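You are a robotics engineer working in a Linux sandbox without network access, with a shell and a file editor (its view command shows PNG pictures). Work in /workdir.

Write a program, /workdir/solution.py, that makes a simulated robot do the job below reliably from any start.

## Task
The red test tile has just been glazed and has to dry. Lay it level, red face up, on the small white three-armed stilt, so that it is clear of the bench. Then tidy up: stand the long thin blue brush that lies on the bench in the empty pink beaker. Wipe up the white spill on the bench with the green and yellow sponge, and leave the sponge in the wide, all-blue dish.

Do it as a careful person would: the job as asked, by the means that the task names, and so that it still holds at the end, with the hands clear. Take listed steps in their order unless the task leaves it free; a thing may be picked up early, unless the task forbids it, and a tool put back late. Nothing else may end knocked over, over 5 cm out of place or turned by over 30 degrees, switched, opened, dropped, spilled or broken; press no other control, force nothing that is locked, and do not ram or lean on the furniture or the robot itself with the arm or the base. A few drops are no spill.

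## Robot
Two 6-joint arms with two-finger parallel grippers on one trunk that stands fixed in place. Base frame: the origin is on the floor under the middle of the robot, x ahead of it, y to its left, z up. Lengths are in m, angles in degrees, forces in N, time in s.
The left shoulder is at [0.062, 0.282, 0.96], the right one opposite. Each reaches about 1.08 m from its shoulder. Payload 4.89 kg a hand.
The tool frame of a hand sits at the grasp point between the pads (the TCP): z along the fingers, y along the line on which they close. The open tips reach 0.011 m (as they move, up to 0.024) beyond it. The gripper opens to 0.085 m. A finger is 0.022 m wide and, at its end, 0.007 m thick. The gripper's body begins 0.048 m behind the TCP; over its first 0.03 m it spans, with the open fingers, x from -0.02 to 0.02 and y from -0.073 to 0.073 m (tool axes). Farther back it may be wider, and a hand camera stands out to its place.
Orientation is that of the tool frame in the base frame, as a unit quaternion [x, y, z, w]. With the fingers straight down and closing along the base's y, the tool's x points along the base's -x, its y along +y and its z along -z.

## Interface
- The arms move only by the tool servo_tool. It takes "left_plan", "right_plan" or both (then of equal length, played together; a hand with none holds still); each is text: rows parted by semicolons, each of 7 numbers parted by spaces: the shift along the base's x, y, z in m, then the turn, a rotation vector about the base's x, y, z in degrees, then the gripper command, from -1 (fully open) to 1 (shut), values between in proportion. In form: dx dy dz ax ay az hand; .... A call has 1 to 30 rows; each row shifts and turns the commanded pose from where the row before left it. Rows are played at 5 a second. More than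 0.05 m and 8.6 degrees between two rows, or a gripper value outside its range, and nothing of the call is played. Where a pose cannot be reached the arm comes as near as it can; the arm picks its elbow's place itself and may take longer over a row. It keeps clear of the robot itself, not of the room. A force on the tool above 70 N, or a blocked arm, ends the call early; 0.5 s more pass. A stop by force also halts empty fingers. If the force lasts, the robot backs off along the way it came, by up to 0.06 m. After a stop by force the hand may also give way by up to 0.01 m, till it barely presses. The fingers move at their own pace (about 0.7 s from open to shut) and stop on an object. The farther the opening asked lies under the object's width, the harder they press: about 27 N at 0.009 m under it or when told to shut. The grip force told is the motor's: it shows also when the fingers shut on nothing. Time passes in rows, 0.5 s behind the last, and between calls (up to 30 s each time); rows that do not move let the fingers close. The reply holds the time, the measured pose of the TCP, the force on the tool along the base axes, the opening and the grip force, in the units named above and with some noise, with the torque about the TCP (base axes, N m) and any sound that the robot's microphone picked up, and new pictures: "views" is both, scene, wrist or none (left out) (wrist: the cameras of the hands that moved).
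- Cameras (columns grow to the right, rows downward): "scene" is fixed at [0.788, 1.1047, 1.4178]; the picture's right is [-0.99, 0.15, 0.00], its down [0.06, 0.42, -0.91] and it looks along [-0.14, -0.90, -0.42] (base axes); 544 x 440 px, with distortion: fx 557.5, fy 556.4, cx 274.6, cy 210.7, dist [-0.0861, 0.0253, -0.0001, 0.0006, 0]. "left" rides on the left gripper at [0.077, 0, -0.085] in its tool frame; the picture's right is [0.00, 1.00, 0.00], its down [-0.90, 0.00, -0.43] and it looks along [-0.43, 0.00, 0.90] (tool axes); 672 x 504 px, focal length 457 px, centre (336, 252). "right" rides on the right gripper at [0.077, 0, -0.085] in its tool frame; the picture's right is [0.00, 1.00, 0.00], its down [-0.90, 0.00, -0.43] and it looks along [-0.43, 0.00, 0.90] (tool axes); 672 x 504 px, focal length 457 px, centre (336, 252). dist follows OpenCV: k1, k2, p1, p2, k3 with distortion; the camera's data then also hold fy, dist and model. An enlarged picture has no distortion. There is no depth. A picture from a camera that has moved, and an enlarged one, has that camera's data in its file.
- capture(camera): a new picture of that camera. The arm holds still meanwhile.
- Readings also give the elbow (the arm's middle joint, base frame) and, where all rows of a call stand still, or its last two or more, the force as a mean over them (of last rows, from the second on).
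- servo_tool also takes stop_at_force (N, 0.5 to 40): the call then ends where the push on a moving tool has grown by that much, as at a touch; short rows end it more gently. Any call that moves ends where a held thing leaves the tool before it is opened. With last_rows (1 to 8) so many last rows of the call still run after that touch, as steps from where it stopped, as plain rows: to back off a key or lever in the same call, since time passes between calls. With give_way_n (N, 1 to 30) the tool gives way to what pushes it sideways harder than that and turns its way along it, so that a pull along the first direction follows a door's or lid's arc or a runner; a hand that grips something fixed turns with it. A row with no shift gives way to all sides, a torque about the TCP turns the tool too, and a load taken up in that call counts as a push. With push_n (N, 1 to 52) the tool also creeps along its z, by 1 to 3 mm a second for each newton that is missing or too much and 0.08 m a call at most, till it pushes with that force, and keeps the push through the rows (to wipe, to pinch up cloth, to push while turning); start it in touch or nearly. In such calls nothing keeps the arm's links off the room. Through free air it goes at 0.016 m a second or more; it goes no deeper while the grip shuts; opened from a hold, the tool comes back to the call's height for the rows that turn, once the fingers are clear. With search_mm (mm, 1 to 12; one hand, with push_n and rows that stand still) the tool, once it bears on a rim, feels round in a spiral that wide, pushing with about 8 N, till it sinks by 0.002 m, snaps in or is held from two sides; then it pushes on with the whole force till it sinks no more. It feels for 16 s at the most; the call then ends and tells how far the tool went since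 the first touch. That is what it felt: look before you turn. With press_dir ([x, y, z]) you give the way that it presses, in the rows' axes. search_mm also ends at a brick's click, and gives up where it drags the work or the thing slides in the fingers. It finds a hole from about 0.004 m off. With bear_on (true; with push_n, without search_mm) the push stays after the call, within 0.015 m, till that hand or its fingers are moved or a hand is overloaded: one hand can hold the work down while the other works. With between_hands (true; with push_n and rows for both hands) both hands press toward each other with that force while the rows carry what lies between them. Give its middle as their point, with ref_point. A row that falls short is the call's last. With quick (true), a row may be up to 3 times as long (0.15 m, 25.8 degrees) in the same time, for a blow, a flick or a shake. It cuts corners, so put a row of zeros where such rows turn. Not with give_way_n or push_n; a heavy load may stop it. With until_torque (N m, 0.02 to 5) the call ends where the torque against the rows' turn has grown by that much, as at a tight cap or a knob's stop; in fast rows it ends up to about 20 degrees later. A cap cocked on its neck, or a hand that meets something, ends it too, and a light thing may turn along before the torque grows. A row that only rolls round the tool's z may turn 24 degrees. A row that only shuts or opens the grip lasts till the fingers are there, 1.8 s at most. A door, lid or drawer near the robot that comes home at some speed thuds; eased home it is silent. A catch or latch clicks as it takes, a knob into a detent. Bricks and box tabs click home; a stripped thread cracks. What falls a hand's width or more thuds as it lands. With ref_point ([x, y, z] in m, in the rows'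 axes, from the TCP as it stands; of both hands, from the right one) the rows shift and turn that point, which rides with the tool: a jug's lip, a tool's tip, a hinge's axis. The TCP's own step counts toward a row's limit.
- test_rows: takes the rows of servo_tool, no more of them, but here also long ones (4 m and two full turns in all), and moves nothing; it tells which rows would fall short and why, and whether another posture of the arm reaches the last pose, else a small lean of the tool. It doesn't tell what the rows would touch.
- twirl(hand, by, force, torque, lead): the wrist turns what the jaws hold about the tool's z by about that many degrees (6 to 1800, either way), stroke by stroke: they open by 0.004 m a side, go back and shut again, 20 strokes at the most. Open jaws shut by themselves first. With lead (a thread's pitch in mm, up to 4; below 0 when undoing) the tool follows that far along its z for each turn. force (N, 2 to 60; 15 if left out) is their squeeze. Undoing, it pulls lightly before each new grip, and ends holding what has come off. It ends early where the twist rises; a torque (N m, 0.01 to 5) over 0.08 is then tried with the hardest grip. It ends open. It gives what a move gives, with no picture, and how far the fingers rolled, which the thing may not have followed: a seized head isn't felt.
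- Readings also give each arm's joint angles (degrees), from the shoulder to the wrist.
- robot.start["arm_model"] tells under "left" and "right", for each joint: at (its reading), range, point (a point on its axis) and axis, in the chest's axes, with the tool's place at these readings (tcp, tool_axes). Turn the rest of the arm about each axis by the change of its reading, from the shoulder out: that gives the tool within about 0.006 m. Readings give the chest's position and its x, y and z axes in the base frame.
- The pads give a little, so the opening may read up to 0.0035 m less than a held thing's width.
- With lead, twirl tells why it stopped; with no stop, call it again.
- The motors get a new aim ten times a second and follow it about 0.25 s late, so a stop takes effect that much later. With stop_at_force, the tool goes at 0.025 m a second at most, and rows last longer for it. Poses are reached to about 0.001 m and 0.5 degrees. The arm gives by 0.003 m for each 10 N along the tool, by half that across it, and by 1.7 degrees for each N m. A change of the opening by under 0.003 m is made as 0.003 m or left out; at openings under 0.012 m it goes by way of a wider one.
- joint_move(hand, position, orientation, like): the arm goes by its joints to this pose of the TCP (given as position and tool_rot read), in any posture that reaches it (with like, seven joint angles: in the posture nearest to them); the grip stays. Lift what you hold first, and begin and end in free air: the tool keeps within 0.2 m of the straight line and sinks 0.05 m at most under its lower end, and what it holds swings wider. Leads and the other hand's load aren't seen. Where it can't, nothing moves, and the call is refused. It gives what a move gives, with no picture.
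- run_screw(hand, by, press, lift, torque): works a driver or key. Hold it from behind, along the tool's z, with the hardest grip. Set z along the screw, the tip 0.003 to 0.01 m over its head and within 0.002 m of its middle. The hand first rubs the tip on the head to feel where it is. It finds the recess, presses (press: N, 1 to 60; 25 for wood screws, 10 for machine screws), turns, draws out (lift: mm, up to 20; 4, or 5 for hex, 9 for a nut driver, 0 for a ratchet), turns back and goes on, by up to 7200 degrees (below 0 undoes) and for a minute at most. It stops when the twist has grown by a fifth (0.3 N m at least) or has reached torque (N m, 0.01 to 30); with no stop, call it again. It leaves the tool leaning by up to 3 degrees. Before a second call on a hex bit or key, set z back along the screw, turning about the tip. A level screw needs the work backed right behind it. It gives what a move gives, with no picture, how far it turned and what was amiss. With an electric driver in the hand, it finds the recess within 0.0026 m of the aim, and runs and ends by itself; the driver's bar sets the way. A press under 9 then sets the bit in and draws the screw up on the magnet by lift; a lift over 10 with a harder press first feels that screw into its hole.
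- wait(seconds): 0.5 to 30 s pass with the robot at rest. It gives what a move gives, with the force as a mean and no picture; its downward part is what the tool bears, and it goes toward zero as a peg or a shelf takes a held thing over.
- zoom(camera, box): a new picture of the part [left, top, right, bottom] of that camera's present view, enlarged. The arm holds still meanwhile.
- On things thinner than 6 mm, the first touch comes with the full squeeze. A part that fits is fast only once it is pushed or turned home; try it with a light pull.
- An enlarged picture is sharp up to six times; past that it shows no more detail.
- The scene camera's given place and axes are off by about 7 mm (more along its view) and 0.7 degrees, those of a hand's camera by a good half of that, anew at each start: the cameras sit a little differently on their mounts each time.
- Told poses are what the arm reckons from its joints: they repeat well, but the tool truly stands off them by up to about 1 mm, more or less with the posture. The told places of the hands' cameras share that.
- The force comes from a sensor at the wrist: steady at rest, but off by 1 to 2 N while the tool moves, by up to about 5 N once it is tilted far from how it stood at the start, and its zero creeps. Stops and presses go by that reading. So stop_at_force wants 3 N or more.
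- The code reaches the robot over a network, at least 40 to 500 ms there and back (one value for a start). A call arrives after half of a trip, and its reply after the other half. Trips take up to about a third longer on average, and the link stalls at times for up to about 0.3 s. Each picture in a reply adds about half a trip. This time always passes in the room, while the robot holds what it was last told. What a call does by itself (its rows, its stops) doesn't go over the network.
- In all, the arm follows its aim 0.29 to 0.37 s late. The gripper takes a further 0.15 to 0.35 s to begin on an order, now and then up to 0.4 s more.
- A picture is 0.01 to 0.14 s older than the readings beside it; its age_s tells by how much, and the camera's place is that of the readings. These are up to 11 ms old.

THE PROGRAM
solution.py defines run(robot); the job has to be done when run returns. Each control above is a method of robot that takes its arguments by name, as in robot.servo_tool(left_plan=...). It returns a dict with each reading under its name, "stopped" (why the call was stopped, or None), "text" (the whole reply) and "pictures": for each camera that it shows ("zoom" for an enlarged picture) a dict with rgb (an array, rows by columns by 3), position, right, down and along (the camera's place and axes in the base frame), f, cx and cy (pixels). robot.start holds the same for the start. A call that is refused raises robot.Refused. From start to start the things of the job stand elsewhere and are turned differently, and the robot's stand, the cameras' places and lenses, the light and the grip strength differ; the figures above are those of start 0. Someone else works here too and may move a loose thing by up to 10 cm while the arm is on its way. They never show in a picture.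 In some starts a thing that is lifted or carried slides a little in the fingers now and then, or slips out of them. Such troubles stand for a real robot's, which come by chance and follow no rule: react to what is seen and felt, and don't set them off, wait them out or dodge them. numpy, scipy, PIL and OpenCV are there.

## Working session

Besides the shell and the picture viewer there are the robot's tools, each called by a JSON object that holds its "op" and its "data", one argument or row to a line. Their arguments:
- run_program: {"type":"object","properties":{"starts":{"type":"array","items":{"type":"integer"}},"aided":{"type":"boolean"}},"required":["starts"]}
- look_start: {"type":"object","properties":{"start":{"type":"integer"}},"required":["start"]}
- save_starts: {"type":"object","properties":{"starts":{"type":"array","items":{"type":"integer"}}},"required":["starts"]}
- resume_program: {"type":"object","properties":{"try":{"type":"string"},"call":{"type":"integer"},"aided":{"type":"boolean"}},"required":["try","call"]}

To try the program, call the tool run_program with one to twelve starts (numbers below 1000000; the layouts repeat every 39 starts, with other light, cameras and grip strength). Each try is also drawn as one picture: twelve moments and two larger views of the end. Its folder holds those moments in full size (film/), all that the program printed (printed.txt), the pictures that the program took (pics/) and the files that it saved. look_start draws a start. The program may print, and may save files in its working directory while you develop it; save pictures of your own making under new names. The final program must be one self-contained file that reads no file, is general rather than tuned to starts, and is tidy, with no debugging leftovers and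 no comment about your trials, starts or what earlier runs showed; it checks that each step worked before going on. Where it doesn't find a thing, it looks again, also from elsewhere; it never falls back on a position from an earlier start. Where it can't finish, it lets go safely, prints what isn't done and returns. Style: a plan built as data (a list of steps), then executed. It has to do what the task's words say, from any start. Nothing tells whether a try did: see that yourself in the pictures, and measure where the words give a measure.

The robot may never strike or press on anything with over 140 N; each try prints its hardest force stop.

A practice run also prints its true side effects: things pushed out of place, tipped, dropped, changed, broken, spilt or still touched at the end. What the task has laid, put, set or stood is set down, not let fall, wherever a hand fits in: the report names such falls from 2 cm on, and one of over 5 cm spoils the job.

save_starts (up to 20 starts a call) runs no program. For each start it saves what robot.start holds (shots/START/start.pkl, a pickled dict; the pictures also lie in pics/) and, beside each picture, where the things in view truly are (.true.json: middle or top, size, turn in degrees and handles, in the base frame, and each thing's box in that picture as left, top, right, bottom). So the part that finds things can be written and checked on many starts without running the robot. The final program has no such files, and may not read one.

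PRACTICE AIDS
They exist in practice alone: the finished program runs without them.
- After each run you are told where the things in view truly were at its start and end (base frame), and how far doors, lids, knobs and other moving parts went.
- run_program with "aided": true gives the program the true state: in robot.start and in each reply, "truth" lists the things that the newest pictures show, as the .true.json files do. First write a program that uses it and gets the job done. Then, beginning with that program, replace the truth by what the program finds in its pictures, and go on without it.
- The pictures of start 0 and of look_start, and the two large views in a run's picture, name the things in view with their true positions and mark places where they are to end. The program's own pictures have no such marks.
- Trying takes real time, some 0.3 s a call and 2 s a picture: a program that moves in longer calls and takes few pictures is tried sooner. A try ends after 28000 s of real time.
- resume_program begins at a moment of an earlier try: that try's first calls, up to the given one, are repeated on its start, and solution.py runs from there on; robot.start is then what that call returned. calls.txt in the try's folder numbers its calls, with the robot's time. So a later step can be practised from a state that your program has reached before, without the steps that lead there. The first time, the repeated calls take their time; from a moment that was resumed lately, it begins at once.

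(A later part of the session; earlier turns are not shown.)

```bash
cd /workdir; mkdir -p dev view; cat > dev/sheet.py <<'E'
import pickle,numpy as np,cv2,json,glob
def load(i): return pickle.load(open(f'/workdir/shots/{i}/start.pkl','rb'))
def truth(i):
    T={}
    for c in ('scene','left','right'):
        for t in json.load(open(f'/workdir/shots/{i}/pics/000_{c}.true.json'))['things']: T.setdefault(t['name'],t)
    return T
if __name__=='__main__':
  for g in range(0,39,12):
    ims=[]
    for i in range(g,g+12):
        im=load(i)['pictures']['scene']['rgb'].copy() if i<39 else np.zeros((440,544,3),np.uint8)
        im=cv2.resize(im,(544,440))
        cv2.putText(im,str(i),(5,25),0,0.9,(255,0,255),2); ims.append(im)
    S=np.vstack([np.hstack(ims[r*4:r*4+4]) for r in range(3)])
    cv2.imwrite(f'view/scenes{g}.png',S[...,::-1])
  for i in range(39):
    s=load(i);T=truth(i);p=s['pictures']['scene']
    print(i,'cam',p['position'],p['rgb'].shape,p['f'],'chest',s['chest position'],'L',s['left_position'],'R',s['right_position'], s['pictures']['left']['f'])
    for n,t in T.items(): print('    ',n,t['centre'],t.get('size'),t.get('yaw'),t.get('foot_top_z'),t.get('top_z',''))
E
python3 dev/sheet.py > view/all.txt; grep cam view/all.txt; for n in tile stilt brush beaker sponge dish; do grep $n view/all.txt; done
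```

```text
0 cam [0.788  1.1047 1.4178] (440, 544, 3) 557.5 chest [-0.0001, 0.0, 0.9599] L [0.4788, 0.291, 1.2424] R [0.3725, -0.1096, 1.256] 457.3
1 cam [0.9088 1.0527 1.3589] (440, 544, 3) 557.5 chest [0.0, 0.0001, 0.9601] L [0.4343, 0.1913, 1.2454] R [0.4439, -0.1686, 1.2288] 457.3
2 cam [ 0.3144 -0.9687  1.2597] (440, 544, 3) 528.6 chest [-0.0002, -0.0001, 0.9601] L [0.4219, 0.2159, 1.2725] R [0.3604, -0.1436, 1.2631] 457.3
3 cam [1.1247 0.9371 1.3062] (440, 544, 3) 463.9 chest [0.0, 0.0002, 0.96] L [0.4171, 0.2263, 1.2584] R [0.5034, -0.2452, 1.2255] 457.3
4 cam [ 0.7507 -0.9219  1.2657] (440, 544, 3) 519.6 chest [0.0001, 0.0, 0.9599] L [0.4529, 0.1409, 1.1954] R [0.4517, -0.145, 1.1966] 457.3
5 cam [ 0.9539 -0.8202  1.3499] (440, 544, 3) 431.6 chest [0.0, 0.0001, 0.96] L [0.4843, 0.2821, 1.2338] R [0.4474, -0.1569, 1.2349] 457.3
6 cam [1.0148 1.0128 1.3686] (440, 544, 3) 541.9 chest [-0.0001, -0.0001, 0.9601] L [0.4899, 0.2723, 1.2442] R [0.4375, -0.1833, 1.2387] 457.3
7 cam [0.9227 0.9583 1.4791] (440, 544, 3) 473.6 chest [0.0, -0.0, 0.96] L [0.4262, 0.2086, 1.244] R [0.5036, -0.2461, 1.2323] 457.3
8 cam [1.0213 0.9185 1.3132] (440, 544, 3) 542.3 chest [0.0, 0.0001, 0.9598] L [0.5064, 0.2413, 1.2234] R [0.3689, -0.1199, 1.2593] 457.3
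9 cam [-0.0641 -0.7477  1.3795] (440, 544, 3) 438.8 chest [-0.0001, -0.0001, 0.9599] L [0.5259, 0.1951, 1.1954] R [0.3599, -0.1445, 1.3033] 457.3
10 cam [0.3313 1.0593 1.3488] (440, 544, 3) 557.5 chest [0.0, -0.0001, 0.96] L [0.5024, 0.2485, 1.1974] R [0.383, -0.0623, 1.2593] 457.3
11 cam [ 0.718  -0.8899  1.4339] (440, 544, 3) 496.6 chest [-0.0001, -0.0, 0.9601] L [0.505, 0.2434, 1.1965] R [0.4613, -0.1133, 1.2185] 457.3
12 cam [ 0.7099 -1.0285  1.3841] (440, 544, 3) 457.5 chest [0.0001, 0.0001, 0.9601] L [0.3534, 0.1614, 1.2908] R [0.3665, -0.1259, 1.2779] 457.3
13 cam [0.37   0.7781 1.3392] (440, 544, 3) 539.1 chest [-0.0001, -0.0001, 0.9601] L [0.4515, 0.1448, 1.2186] R [0.4262, -0.2078, 1.2551] 457.3
14 cam [-0.0903  1.1743  1.4758] (440, 544, 3) 557.5 chest [-0.0001, -0.0002, 0.96] L [0.4799, 0.2899, 1.2285] R [0.4551, -0.1349, 1.2106] 457.3
15 cam [0.8313 1.0279 1.2951] (440, 544, 3) 511.7 chest [-0.0002, 0.0001, 0.96] L [0.4795, 0.2898, 1.2337] R [0.3649, -0.1298, 1.2596] 457.3
16 cam [0.0168 0.7097 1.4772] (440, 544, 3) 474.9 chest [-0.0001, -0.0, 0.9601] L [0.3579, 0.1499, 1.2764] R [0.3699, -0.1171, 1.2555] 457.3
17 cam [-0.2575  1.0355  1.3377] (440, 544, 3) 557.5 chest [-0.0001, 0.0002, 0.9602] L [0.5221, 0.2031, 1.2065] R [0.529, -0.1858, 1.1953] 457.3
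18 cam [ 0.1153 -0.7645  1.389 ] (440, 544, 3) 426.8 chest [-0.0, -0.0, 0.96] L [0.4038, 0.2484, 1.2962] R [0.4404, -0.1751, 1.256] 457.3
19 cam [0.3125 0.8327 1.4537] (440, 544, 3) 557.5 chest [-0.0001, 0.0, 0.9601] L [0.4531, 0.1402, 1.2287] R [0.3656, -0.1295, 1.281] 457.3
20 cam [ 1.0959 -0.8048  1.281 ] (440, 544, 3) 453.0 chest [-0.0001, -0.0001, 0.96] L [0.489, 0.2746, 1.2531] R [0.3715, -0.1105, 1.2869] 457.3
21 cam [ 0.3091 -0.8832  1.3109] (440, 544, 3) 453.9 chest [-0.0, 0.0, 0.9602] L [0.439, 0.1788, 1.2545] R [0.3734, -0.1054, 1.2997] 457.3
22 cam [ 0.6779 -0.8582  1.3498] (440, 544, 3) 472.8 chest [-0.0, 0.0001, 0.9598] L [0.3831, 0.279, 1.2906] R [0.3717, -0.1114, 1.2699] 457.3
23 cam [0.7025 0.9802 1.2444] (440, 544, 3) 503.3 chest [0.0, -0.0001, 0.9602] L [0.5133, 0.2249, 1.1956] R [0.5357, -0.2602, 1.2189] 457.3
24 cam [ 0.009  -0.8087  1.4717] (440, 544, 3) 456.1 chest [0.0, -0.0, 0.9599] L [0.3538, 0.1587, 1.2882] R [0.3659, -0.1282, 1.2864] 457.3
25 cam [1.004  0.9438 1.4317] (440, 544, 3) 516.2 chest [0.0, 0.0001, 0.9598] L [0.4207, 0.219, 1.2818] R [0.4624, -0.1067, 1.2092] 457.3
26 cam [0.3872 0.9131 1.4931] (440, 544, 3) 462.2 chest [0.0, 0.0002, 0.9601] L [0.4446, 0.1637, 1.2476] R [0.3551, -0.1561, 1.2865] 457.3
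27 cam [0.0351 0.622  1.2663] (440, 544, 3) 492.9 chest [0.0, -0.0001, 0.9599] L [0.4869, 0.2771, 1.2045] R [0.4569, -0.1268, 1.2116] 457.3
28 cam [-0.4238  0.9087  1.4778] (440, 544, 3) 557.5 chest [0.0, -0.0, 0.9599] L [0.4422, 0.1709, 1.2172] R [0.4464, -0.1608, 1.2259] 457.3
29 cam [0.1746 0.8435 1.42  ] (440, 544, 3) 512.8 chest [-0.0001, -0.0, 0.9599] L [0.4961, 0.2606, 1.2466] R [0.4544, -0.1358, 1.2265] 457.3
30 cam [1.0915 0.9588 1.4635] (440, 544, 3) 557.5 chest [-0.0, -0.0001, 0.9601] L [0.3612, 0.1397, 1.2707] R [0.5135, -0.2243, 1.2106] 457.3
31 cam [0.1254 0.868  1.5063] (440, 544, 3) 557.5 chest [-0.0001, 0.0001, 0.9599] L [0.5198, 0.2089, 1.1999] R [0.4302, -0.1987, 1.2743] 457.3
32 cam [0.0214 1.0735 1.5064] (440, 544, 3) 557.5 chest [0.0001, -0.0, 0.9601] L [0.4966, 0.259, 1.227] R [0.5246, -0.1976, 1.2073] 457.3
33 cam [-0.012   0.7621  1.2769] (440, 544, 3) 497.1 chest [0.0, 0.0002, 0.96] L [0.4484, 0.1551, 1.2095] R [0.4312, -0.1966, 1.2431] 457.3
34 cam [ 0.571  -0.9645  1.2546] (440, 544, 3) 520.6 chest [0.0001, 0.0001, 0.96] L [0.4137, 0.2319, 1.2624] R [0.4593, -0.1191, 1.2059] 457.3
35 cam [-0.0961  1.1097  1.528 ] (440, 544, 3) 557.5 chest [-0.0001, 0.0001, 0.96] L [0.3575, 0.1511, 1.2731] R [0.5206, -0.2077, 1.1971] 457.3
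36 cam [0.694  1.2166 1.6063] (440, 544, 3) 557.5 chest [-0.0, -0.0001, 0.9602] L [0.4323, 0.1956, 1.2398] R [0.504, -0.2464, 1.2038] 457.3
37 cam [0.157  0.6865 1.32  ] (440, 544, 3) 527.7 chest [-0.0, 0.0001, 0.96] L [0.4534, 0.1402, 1.2029] R [0.505, -0.2437, 1.22] 457.3
38 cam [0.3062 0.8669 1.3045] (440, 544, 3) 518.0 chest [-0.0001, 0.0001, 0.96] L [0.3597, 0.1461, 1.2744] R [0.368, -0.1224, 1.2815] 457.3
     glaze test tile [0.669, 0.079, 0.884] [0.05, 0.07, 0.009] -122.0 [0.88, 0.889] 
     glaze test tile [0.654, 0.121, 0.884] [0.05, 0.07, 0.009] 99.0 [0.88, 0.889] 
     glaze test tile [0.887, 0.057, 0.884] [0.05, 0.07, 0.009] -149.0 [0.88, 0.889] 
     glaze test tile [0.645, -0.042, 0.884] [0.05, 0.07, 0.009] -82.0 [0.88, 0.889] 
     glaze test tile [0.749, -0.075, 0.884] [0.05, 0.07, 0.009] 127.0 [0.88, 0.889] 
     glaze test tile [0.68, 0.113, 0.884] [0.05, 0.07, 0.009] -11.0 [0.88, 0.889] 
     glaze test tile [0.646, -0.005, 0.884] [0.05, 0.07, 0.009] -108.0 [0.88, 0.889] 
     glaze test tile [0.825, -0.012, 0.884] [0.05, 0.07, 0.009] -108.0 [0.88, 0.889] 
     glaze test tile [0.602, 0.046, 0.884] [0.05, 0.07, 0.009] 5.0 [0.88, 0.889] 
     glaze test tile [0.587, -0.109, 0.884] [0.05, 0.07, 0.009] 137.0 [0.88, 0.889] 
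     glaze test tile [0.588, 0.113, 0.884] [0.05, 0.07, 0.009] -89.0 [0.88, 0.889] 
     glaze test tile [0.749, 0.097, 0.884] [0.05, 0.07, 0.009] -97.0 [0.88, 0.889] 
     glaze test tile [0.785, -0.08, 0.884] [0.05, 0.07, 0.009] -7.0 [0.88, 0.889] 
     glaze test tile [0.72, -0.049, 0.884] [0.05, 0.07, 0.009] 175.0 [0.88, 0.889] 
     glaze test tile [0.593, 0.235, 0.884] [0.05, 0.07, 0.009] 90.0 [0.88, 0.889] 
     glaze test tile [0.792, 0.125, 0.884] [0.05, 0.07, 0.009] -100.0 [0.88, 0.889] 
     glaze test tile [0.663, -0.057, 0.884] [0.05, 0.07, 0.009] -42.0 [0.88, 0.889] 
     glaze test tile [0.756, -0.033, 0.884] [0.05, 0.07, 0.009] 159.0 [0.88, 0.889] 
     tile press lever [0.943, 0.108, 1.233] None None None 
     glaze test tile [0.624, 0.006, 0.884] [0.05, 0.07, 0.009] 135.0 [0.88, 0.889] 
     glaze test tile [0.844, -0.068, 0.884] [0.05, 0.07, 0.009] -43.0 [0.88, 0.889] 
     glaze test tile [0.682, 0.029, 0.884] [0.05, 0.07, 0.009] 10.0 [0.88, 0.889] 
     glaze test tile [0.702, 0.088, 0.884] [0.05, 0.07, 0.009] 100.0 [0.88, 0.889] 
     glaze test tile [0.54, 0.165, 0.884] [0.05, 0.07, 0.009] 147.0 [0.88, 0.889] 
     glaze test tile [0.562, 0.156, 0.884] [0.05, 0.07, 0.009] -63.0 [0.88, 0.889] 
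     tile press lever [0.943, 0.108, 1.233] None None None 
     glaze test tile [0.773, 0.111, 0.884] [0.05, 0.07, 0.009] 40.0 [0.88, 0.889] 
     glaze test tile [0.733, 0.036, 0.884] [0.05, 0.07, 0.009] -10.0 [0.88, 0.889] 
     glaze test tile [0.648, -0.055, 0.884] [0.05, 0.07, 0.009] -49.0 [0.88, 0.889] 
     glaze test tile [0.659, 0.106, 0.884] [0.05, 0.07, 0.009] 66.0 [0.88, 0.889] 
     glaze test tile [0.415, -0.012, 0.884] [0.05, 0.07, 0.009] -159.0 [0.88, 0.889] 
     tile press lever [0.743, 0.058, 1.233] None None None 
     tile press ram [0.765, 0.1, 1.009] None None None 
     glaze test tile [0.699, 0.149, 0.884] [0.05, 0.07, 0.009] -61.0 [0.88, 0.889] 
     glaze test tile [0.644, 0.111, 0.884] [0.05, 0.07, 0.009] -125.0 [0.88, 0.889] 
     glaze test tile [0.683, -0.082, 0.884] [0.05, 0.07, 0.009] 133.0 [0.88, 0.889] 
     glaze test tile [0.68, -0.003, 0.884] [0.05, 0.07, 0.009] 26.0 [0.88, 0.889] 
     glaze test tile [0.654, -0.073, 0.884] [0.05, 0.07, 0.009] 19.0 [0.88, 0.889] 
     glaze test tile [0.727, 0.097, 0.884] [0.05, 0.07, 0.009] 0.0 [0.88, 0.889] 
     glaze test tile [0.683, 0.038, 0.884] [0.05, 0.07, 0.009] 51.0 [0.88, 0.889] 
     glaze test tile [0.691, -0.077, 0.884] [0.05, 0.07, 0.009] 47.0 [0.88, 0.889] 
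     glaze test tile [0.765, 0.159, 0.884] [0.05, 0.07, 0.009] -113.0 [0.88, 0.889] 
     glaze test tile [0.588, 0.078, 0.884] [0.05, 0.07, 0.009] 142.0 [0.88, 0.889] 
     kiln stilt [0.834, 0.019, 0.884] [0.045, 0.052, 0.008] 128.0 [0.88, 0.888] 
     kiln stilt [0.636, -0.028, 0.884] [0.045, 0.052, 0.008] 3.0 [0.88, 0.888] 
     kiln stilt [0.897, -0.064, 0.884] [0.045, 0.052, 0.008] 64.0 [0.88, 0.888] 
     kiln stilt [0.818, -0.004, 0.884] [0.045, 0.052, 0.008] -77.0 [0.88, 0.888] 
     kiln stilt [0.681, 0.021, 0.884] [0.045, 0.052, 0.008] -26.0 [0.88, 0.888] 
     kiln stilt [0.59, -0.017, 0.884] [0.045, 0.052, 0.008] 48.0 [0.88, 0.888] 
     kiln stilt [0.773, 0.15, 0.884] [0.045, 0.052, 0.008] -58.0 [0.88, 0.888] 
     kiln stilt [0.623, 0.041, 0.884] [0.045, 0.052, 0.008] 67.0 [0.88, 0.888] 
     kiln stilt [0.834, 0.123, 0.884] [0.045, 0.052, 0.008] 55.0 [0.88, 0.888] 
     kiln stilt [0.636, 0.025, 0.884] [0.045, 0.052, 0.008] 90.0 [0.88, 0.888] 
     kiln stilt [0.651, 0.292, 0.884] [0.045, 0.052, 0.008] -162.0 [0.88, 0.888] 
     kiln stilt [0.918, 0.079, 0.884] [0.045, 0.052, 0.008] -80.0 [0.88, 0.888] 
     kiln stilt [0.701, -0.01, 0.884] [0.045, 0.052, 0.008] 169.0 [0.88, 0.888] 
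     kiln stilt [0.561, -0.008, 0.884] [0.045, 0.052, 0.008] -44.0 [0.88, 0.888] 
     kiln stilt [0.658, -0.002, 0.884] [0.045, 0.052, 0.008] 103.0 [0.88, 0.888] 
     kiln stilt [0.586, 0.06, 0.884] [0.045, 0.052, 0.008] -173.0 [0.88, 0.888] 
     kiln stilt [0.868, 0.28, 0.884] [0.045, 0.052, 0.008] 52.0 [0.88, 0.888] 
     kiln stilt [0.597, -0.003, 0.884] [0.045, 0.052, 0.008] 136.0 [0.88, 0.888] 
     kiln stilt [0.545, 0.201, 0.884] [0.045, 0.052, 0.008] 30.0 [0.88, 0.888] 
     kiln stilt [0.625, 0.063, 0.884] [0.045, 0.052, 0.008] -120.0 [0.88, 0.888] 
     kiln stilt [0.633, 0.295, 0.884] [0.045, 0.052, 0.008] 10.0 [0.88, 0.888] 
     kiln stilt [0.607, 0.174, 0.884] [0.045, 0.052, 0.008] 163.0 [0.88, 0.888] 
     kiln stilt [0.641, 0.033, 0.884] [0.045, 0.052, 0.008] -116.0 [0.88, 0.888] 
     kiln stilt [0.56, -0.019, 0.884] [0.045, 0.052, 0.008] 9.0 [0.88, 0.888] 
     kiln stilt [0.56, 0.059, 0.884] [0.045, 0.052, 0.008] -144.0 [0.88, 0.888] 
     kiln stilt [0.647, 0.337, 0.884] [0.045, 0.052, 0.008] -65.0 [0.88, 0.888] 
     kiln stilt [0.893, 0.22, 0.884] [0.045, 0.052, 0.008] -67.0 [0.88, 0.888] 
     kiln stilt [0.806, 0.301, 0.884] [0.045, 0.052, 0.008] -178.0 [0.88, 0.888] 
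     kiln stilt [0.344, 0.071, 0.884] [0.045, 0.052, 0.008] 77.0 [0.88, 0.888] 
     kiln stilt [0.626, 0.011, 0.884] [0.045, 0.052, 0.008] 130.0 [0.88, 0.888] 
     kiln stilt [0.757, -0.04, 0.884] [0.045, 0.052, 0.008] -61.0 [0.88, 0.888] 
     kiln stilt [0.537, 0.05, 0.884] [0.045, 0.052, 0.008] 53.0 [0.88, 0.888] 
     kiln stilt [0.717, 0.172, 0.884] [0.045, 0.052, 0.008] 139.0 [0.88, 0.888] 
     kiln stilt [0.832, 0.258, 0.884] [0.045, 0.052, 0.008] -129.0 [0.88, 0.888] 
     kiln stilt [0.595, 0.195, 0.884] [0.045, 0.052, 0.008] 107.0 [0.88, 0.888] 
     kiln stilt [0.57, 0.184, 0.884] [0.045, 0.052, 0.008] 91.0 [0.88, 0.888] 
     kiln stilt [0.778, 0.04, 0.884] [0.045, 0.052, 0.008] -127.0 [0.88, 0.888] 
     kiln stilt [0.696, 0.067, 0.884] [0.045, 0.052, 0.008] 89.0 [0.88, 0.888] 
     kiln stilt [0.749, 0.192, 0.884] [0.045, 0.052, 0.008] -125.0 [0.88, 0.888] 
     underglaze brush [0.853, 0.349, 0.884] [0.2, 0.007, 0.007] -7.0 [0.88, 0.887] 
     underglaze brush [0.802, 0.257, 0.884] [0.2, 0.007, 0.007] 137.0 [0.88, 0.887] 
     underglaze brush [0.865, 0.2, 0.884] [0.2, 0.007, 0.007] -141.0 [0.88, 0.887] 
     underglaze brush [0.755, 0.117, 0.884] [0.2, 0.007, 0.007] -81.0 [0.88, 0.887] 
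     underglaze brush [0.887, 0.161, 0.884] [0.2, 0.007, 0.007] -162.0 [0.88, 0.887] 
     underglaze brush [0.791, 0.334, 0.884] [0.2, 0.007, 0.007] -14.0 [0.88, 0.887] 
     underglaze brush [0.869, 0.083, 0.884] [0.2, 0.007, 0.007] 85.0 [0.88, 0.887] 
     underglaze brush [0.86, 0.189, 0.884] [0.2, 0.007, 0.007] -120.0 [0.88, 0.887] 
     underglaze brush [0.802, 0.258, 0.884] [0.2, 0.007, 0.007] -54.0 [0.88, 0.887] 
     underglaze brush [0.783, 0.13, 0.884] [0.2, 0.007, 0.007] 66.0 [0.88, 0.887] 
     underglaze brush [0.775, 0.265, 0.884] [0.2, 0.007, 0.007] -57.0 [0.88, 0.887] 
     underglaze brush [0.832, 0.192, 0.884] [0.2, 0.007, 0.007] 94.0 [0.88, 0.887] 
     underglaze brush [0.97, 0.139, 0.884] [0.2, 0.007, 0.007] -92.0 [0.88, 0.887] 
     underglaze brush [0.673, 0.069, 0.884] [0.2, 0.007, 0.007] 178.0 [0.88, 0.887] 
     underglaze brush [0.78, 0.221, 0.884] [0.2, 0.007, 0.007] -57.0 [0.88, 0.887] 
     underglaze brush [0.831, 0.299, 0.884] [0.2, 0.007, 0.007] 86.0 [0.88, 0.887] 
     underglaze brush [0.844, 0.138, 0.884] [0.2, 0.007, 0.007] -63.0 [0.88, 0.887] 
     underglaze brush [0.834, 0.17, 0.884] [0.2, 0.007, 0.007] -99.0 [0.88, 0.887] 
     underglaze brush [0.764, 0.17, 0.884] [0.2, 0.007, 0.007] 123.0 [0.88, 0.887] 
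     underglaze brush [0.921, 0.219, 0.884] [0.2, 0.007, 0.007] -162.0 [0.88, 0.887] 
     underglaze brush [0.796, 0.144, 0.884] [0.2, 0.007, 0.007] -3.0 [0.88, 0.887] 
     underglaze brush [0.872, 0.307, 0.884] [0.2, 0.007, 0.007] 10.0 [0.88, 0.887] 
     underglaze brush [0.809, 0.256, 0.884] [0.2, 0.007, 0.007] -94.0 [0.88, 0.887] 
     underglaze brush [0.724, 0.163, 0.884] [0.2, 0.007, 0.007] 175.0 [0.88, 0.887] 
     underglaze brush [0.699, 0.085, 0.884] [0.2, 0.007, 0.007] 90.0 [0.88, 0.887] 
     underglaze brush [0.877, 0.188, 0.884] [0.2, 0.007, 0.007] -86.0 [0.88, 0.887] 
     underglaze brush [0.82, 0.009, 0.884] [0.2, 0.007, 0.007] 49.0 [0.88, 0.887] 
     underglaze brush [0.916, 0.269, 0.884] [0.2, 0.007, 0.007] 75.0 [0.88, 0.887] 
     underglaze brush [0.548, 0.124, 0.884] [0.2, 0.007, 0.007] 69.0 [0.88, 0.887] 
     underglaze brush [0.88, 0.203, 0.884] [0.2, 0.007, 0.007] 112.0 [0.88, 0.887] 
     underglaze brush [0.892, 0.176, 0.884] [0.2, 0.007, 0.007] -128.0 [0.88, 0.887] 
     underglaze brush [0.751, 0.256, 0.884] [0.2, 0.007, 0.007] 116.0 [0.88, 0.887] 
     underglaze brush [0.829, 0.198, 0.884] [0.2, 0.007, 0.007] -53.0 [0.88, 0.887] 
     underglaze brush [0.638, 0.049, 0.884] [0.2, 0.007, 0.007] 178.0 [0.88, 0.887] 
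     underglaze brush [0.839, 0.273, 0.884] [0.2, 0.007, 0.007] 29.0 [0.88, 0.887] 
     underglaze brush [0.873, 0.029, 0.884] [0.2, 0.007, 0.007] -25.0 [0.88, 0.887] 
     underglaze brush [0.851, -0.075, 0.884] [0.2, 0.007, 0.007] 79.0 [0.88, 0.887] 
     underglaze brush [0.856, 0.001, 0.884] [0.2, 0.007, 0.007] -78.0 [0.88, 0.887] 
     underglaze brush [0.867, 0.34, 0.884] [0.2, 0.007, 0.007] -124.0 [0.88, 0.887] 
     bisque beaker [0.732, 0.555, 0.932] [0.087, 0.087, 0.104] -137.0 [0.88, 0.984] 
     bisque beaker [0.724, 0.517, 0.932] [0.087, 0.087, 0.104] -25.0 [0.88, 0.984] 
     bisque beaker [0.683, 0.444, 0.932] [0.087, 0.087, 0.104] 134.0 [0.88, 0.984] 
     bisque beaker [0.616, 0.478, 0.932] [0.087, 0.087, 0.104] -90.0 [0.88, 0.984] 
     bisque beaker [0.919, 0.459, 0.932] [0.087, 0.087, 0.104] -156.0 [0.88, 0.984] 
     bisque beaker [0.654, 0.443, 0.932] [0.087, 0.087, 0.104] 113.0 [0.88, 0.984] 
     bisque beaker [0.77, 0.503, 0.932] [0.087, 0.087, 0.104] -98.0 [0.88, 0.984] 
     bisque beaker [0.918, 0.481, 0.932] [0.087, 0.087, 0.104] -67.0 [0.88, 0.984] 
     bisque beaker [0.721, 0.419, 0.932] [0.087, 0.087, 0.104] -137.0 [0.88, 0.984] 
     bisque beaker [0.726, 0.394, 0.932] [0.087, 0.087, 0.104] 89.0 [0.88, 0.984] 
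     bisque beaker [0.544, 0.515, 0.932] [0.087, 0.087, 0.104] 60.0 [0.88, 0.984] 
     bisque beaker [0.672, 0.514, 0.932] [0.087, 0.087, 0.104] -61.0 [0.88, 0.984] 
     bisque beaker [0.809, 0.404, 0.932] [0.087, 0.087, 0.104] 95.0 [0.88, 0.984] 
     bisque beaker [0.762, 0.247, 0.932] [0.087, 0.087, 0.104] 19.0 [0.88, 0.984] 
     bisque beaker [0.733, 0.478, 0.932] [0.087, 0.087, 0.104] -26.0 [0.88, 0.984] 
     bisque beaker [0.605, 0.46, 0.932] [0.087, 0.087, 0.104] -94.0 [0.88, 0.984] 
     bisque beaker [0.798, 0.426, 0.932] [0.087, 0.087, 0.104] -1.0 [0.88, 0.984] 
     bisque beaker [0.625, 0.427, 0.932] [0.087, 0.087, 0.104] 159.0 [0.88, 0.984] 
     bisque beaker [0.616, 0.498, 0.932] [0.087, 0.087, 0.104] 90.0 [0.88, 0.984] 
     bisque beaker [0.694, 0.349, 0.932] [0.087, 0.087, 0.104] 19.0 [0.88, 0.984] 
     bisque beaker [0.735, 0.417, 0.932] [0.087, 0.087, 0.104] -167.0 [0.88, 0.984] 
     bisque beaker [0.773, 0.408, 0.932] [0.087, 0.087, 0.104] 101.0 [0.88, 0.984] 
     bisque beaker [0.666, 0.555, 0.932] [0.087, 0.087, 0.104] 167.0 [0.88, 0.984] 
     bisque beaker [0.685, 0.43, 0.932] [0.087, 0.087, 0.104] -169.0 [0.88, 0.984] 
     bisque beaker [0.68, 0.401, 0.932] [0.087, 0.087, 0.104] -29.0 [0.88, 0.984] 
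     bisque beaker [0.83, 0.454, 0.932] [0.087, 0.087, 0.104] 172.0 [0.88, 0.984] 
     bisque beaker [0.917, 0.469, 0.932] [0.087, 0.087, 0.104] -165.0 [0.88, 0.984] 
     bisque beaker [0.727, 0.402, 0.932] [0.087, 0.087, 0.104] 58.0 [0.88, 0.984] 
     bisque beaker [0.452, 0.448, 0.932] [0.087, 0.087, 0.104] 86.0 [0.88, 0.984] 
     bisque beaker [0.826, 0.433, 0.932] [0.087, 0.087, 0.104] 136.0 [0.88, 0.984] 
     bisque beaker [0.857, 0.454, 0.932] [0.087, 0.087, 0.104] -169.0 [0.88, 0.984] 
     bisque beaker [0.556, 0.449, 0.932] [0.087, 0.087, 0.104] -124.0 [0.88, 0.984] 
     bisque beaker [0.657, 0.389, 0.932] [0.087, 0.087, 0.104] 99.0 [0.88, 0.984] 
     bisque beaker [0.754, 0.452, 0.932] [0.087, 0.087, 0.104] 156.0 [0.88, 0.984] 
     bisque beaker [0.685, 0.446, 0.932] [0.087, 0.087, 0.104] 165.0 [0.88, 0.984] 
     bisque beaker [0.765, 0.478, 0.932] [0.087, 0.087, 0.104] 25.0 [0.88, 0.984] 
     bisque beaker [0.666, 0.36, 0.932] [0.087, 0.087, 0.104] 131.0 [0.88, 0.984] 
     bisque beaker [0.669, 0.331, 0.932] [0.087, 0.087, 0.104] 33.0 [0.88, 0.984] 
     bisque beaker [0.736, 0.325, 0.932] [0.087, 0.087, 0.104] -24.0 [0.88, 0.984] 
     sponge [0.947, 0.136, 0.897] None None None 0.913
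     sponge [0.907, -0.007, 0.896] None None None 0.912
     sponge [0.717, -0.026, 0.896] None None None 0.912
     sponge [0.876, 0.155, 0.896] None None None 0.912
     sponge [0.903, -0.106, 0.896] None None None 0.912
     sponge [0.806, 0.184, 0.896] None None None 0.912
     sponge [0.969, 0.009, 0.896] None None None 0.912
     sponge [1.025, 0.009, 0.896] None None None 0.912
     sponge [0.833, 0.001, 0.896] None None None 0.912
     sponge [0.829, -0.097, 0.896] None None None 0.912
     sponge [0.842, 0.111, 0.896] None None None 0.912
     sponge [0.728, -0.014, 0.896] None None None 0.912
     sponge [0.86, 0.078, 0.896] None None None 0.912
     sponge [0.909, 0.0, 0.896] None None None 0.912
     sponge [0.982, 0.056, 0.896] None None None 0.912
     sponge [0.695, 0.132, 0.896] None None None 0.912
     sponge [0.895, -0.034, 0.896] None None None 0.912
     sponge [0.68, 0.12, 0.896] None None None 0.912
     sponge [0.93, 0.055, 0.896] None None None 0.912
     sponge [1.038, -0.044, 0.896] None None None 0.912
     sponge [0.882, 0.03, 0.896] None None None 0.912
     sponge [0.939, -0.013, 0.896] None None None 0.912
     sponge [0.842, 0.087, 0.896] None None None 0.912
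     sponge [0.905, -0.005, 0.896] None None None 0.912
     sponge [0.819, -0.018, 0.896] None None None 0.912
     sponge [1.007, 0.011, 0.896] None None None 0.912
     sponge [1.0, 0.017, 0.896] None None None 0.912
     sponge [1.027, 0.073, 0.896] None None None 0.912
     sponge [0.852, -0.023, 0.896] None None None 0.912
     sponge [0.924, -0.011, 0.896] None None None 0.912
     sponge [0.846, -0.028, 0.896] None None None 0.912
     sponge [0.827, -0.085, 0.896] None None None 0.912
     sponge [0.899, 0.01, 0.896] None None None 0.912
     sponge [0.899, -0.044, 0.896] None None None 0.912
     sponge [0.791, -0.021, 0.896] None None None 0.912
     sponge [0.901, 0.158, 0.896] None None None 0.912
     sponge [0.883, 0.099, 0.896] None None None 0.912
     sponge [1.031, 0.015, 0.896] None None None 0.912
     sponge [0.973, 0.008, 0.896] None None None 0.912
     stoneware dish [0.89, -0.378, 0.895] [0.144, 0.144, 0.03] -172.0 [0.88, 0.91] 
     stoneware dish [0.853, -0.442, 0.895] [0.144, 0.144, 0.03] 115.0 [0.88, 0.91] 
     stoneware dish [0.863, -0.42, 0.896] [0.144, 0.144, 0.03] -90.0 [0.879, 0.912] 
     stoneware dish [0.845, -0.433, 0.895] [0.144, 0.144, 0.03] 43.0 [0.88, 0.91] 
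     stoneware dish [0.918, -0.302, 0.895] [0.144, 0.144, 0.03] 94.0 [0.88, 0.91] 
     stoneware dish [0.86, -0.264, 0.895] [0.144, 0.144, 0.03] -90.0 [0.88, 0.91] 
     stoneware dish [0.887, -0.28, 0.895] [0.144, 0.144, 0.03] -164.0 [0.88, 0.91] 
     stoneware dish [0.849, -0.458, 0.895] [0.144, 0.144, 0.03] 11.0 [0.88, 0.91] 
     stoneware dish [0.802, -0.442, 0.895] [0.144, 0.144, 0.03] -159.0 [0.88, 0.91] 
     stoneware dish [0.85, -0.418, 0.895] [0.144, 0.144, 0.03] -150.0 [0.88, 0.91] 
     stoneware dish [0.791, -0.391, 0.895] [0.144, 0.144, 0.03] -129.0 [0.88, 0.91] 
     stoneware dish [0.994, -0.282, 0.895] [0.144, 0.144, 0.03] 166.0 [0.88, 0.91] 
     stoneware dish [0.878, -0.417, 0.895] [0.144, 0.144, 0.03] -71.0 [0.88, 0.91] 
     stoneware dish [0.792, -0.37, 0.895] [0.144, 0.144, 0.03] -90.0 [0.88, 0.91] 
     stoneware dish [0.984, -0.232, 0.895] [0.144, 0.144, 0.03] -11.0 [0.88, 0.91] 
     stoneware dish [0.842, -0.364, 0.895] [0.144, 0.144, 0.03] 142.0 [0.88, 0.91] 
     stoneware dish [0.846, -0.36, 0.895] [0.144, 0.144, 0.03] -151.0 [0.88, 0.91] 
     stoneware dish [0.811, -0.462, 0.895] [0.144, 0.144, 0.03] -88.0 [0.88, 0.911] 
     stoneware dish [0.8, -0.34, 0.895] [0.144, 0.144, 0.03] -7.0 [0.88, 0.91] 
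     stoneware dish [0.98, -0.326, 0.895] [0.144, 0.144, 0.03] -176.0 [0.88, 0.91] 
     stoneware dish [0.835, -0.308, 0.895] [0.144, 0.144, 0.03] -2.0 [0.88, 0.91] 
     stoneware dish [0.851, -0.37, 0.895] [0.144, 0.144, 0.03] -90.0 [0.88, 0.91] 
     stoneware dish [0.828, -0.237, 0.895] [0.144, 0.144, 0.03] -14.0 [0.88, 0.91] 
     stoneware dish [0.752, -0.46, 0.895] [0.144, 0.144, 0.03] 174.0 [0.88, 0.91] 
     stoneware dish [0.767, -0.461, 0.895] [0.144, 0.144, 0.03] 5.0 [0.88, 0.91] 
     stoneware dish [0.895, -0.383, 0.895] [0.144, 0.144, 0.03] -79.0 [0.88, 0.91] 
     stoneware dish [0.854, -0.454, 0.895] [0.144, 0.144, 0.03] 8.0 [0.88, 0.91] 
     stoneware dish [0.834, -0.326, 0.895] [0.144, 0.144, 0.03] -89.0 [0.88, 0.91] 
     stoneware dish [0.62, -0.34, 0.895] [0.144, 0.144, 0.03] 5.0 [0.88, 0.91] 
     stoneware dish [0.87, -0.37, 0.895] [0.144, 0.144, 0.03] -90.0 [0.88, 0.91] 
     stoneware dish [0.974, -0.284, 0.895] [0.144, 0.144, 0.03] 111.0 [0.88, 0.91] 
     stoneware dish [0.794, -0.476, 0.895] [0.144, 0.144, 0.03] -99.0 [0.88, 0.91] 
     stoneware dish [0.814, -0.48, 0.895] [0.144, 0.144, 0.03] -89.0 [0.88, 0.91] 
     stoneware dish [0.838, -0.456, 0.895] [0.144, 0.144, 0.03] -73.0 [0.88, 0.91] 
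     stoneware dish [0.848, -0.346, 0.895] [0.144, 0.144, 0.03] -94.0 [0.88, 0.91] 
     stoneware dish [0.787, -0.425, 0.895] [0.144, 0.144, 0.03] 5.0 [0.88, 0.91] 
     stoneware dish [0.844, -0.412, 0.895] [0.144, 0.144, 0.03] 61.0 [0.88, 0.91] 
     stoneware dish [0.754, -0.456, 0.895] [0.144, 0.144, 0.03] -81.0 [0.88, 0.91] 
     stoneware dish [0.85, -0.455, 0.895] [0.144, 0.144, 0.03] 180.0 [0.88, 0.91] 
```

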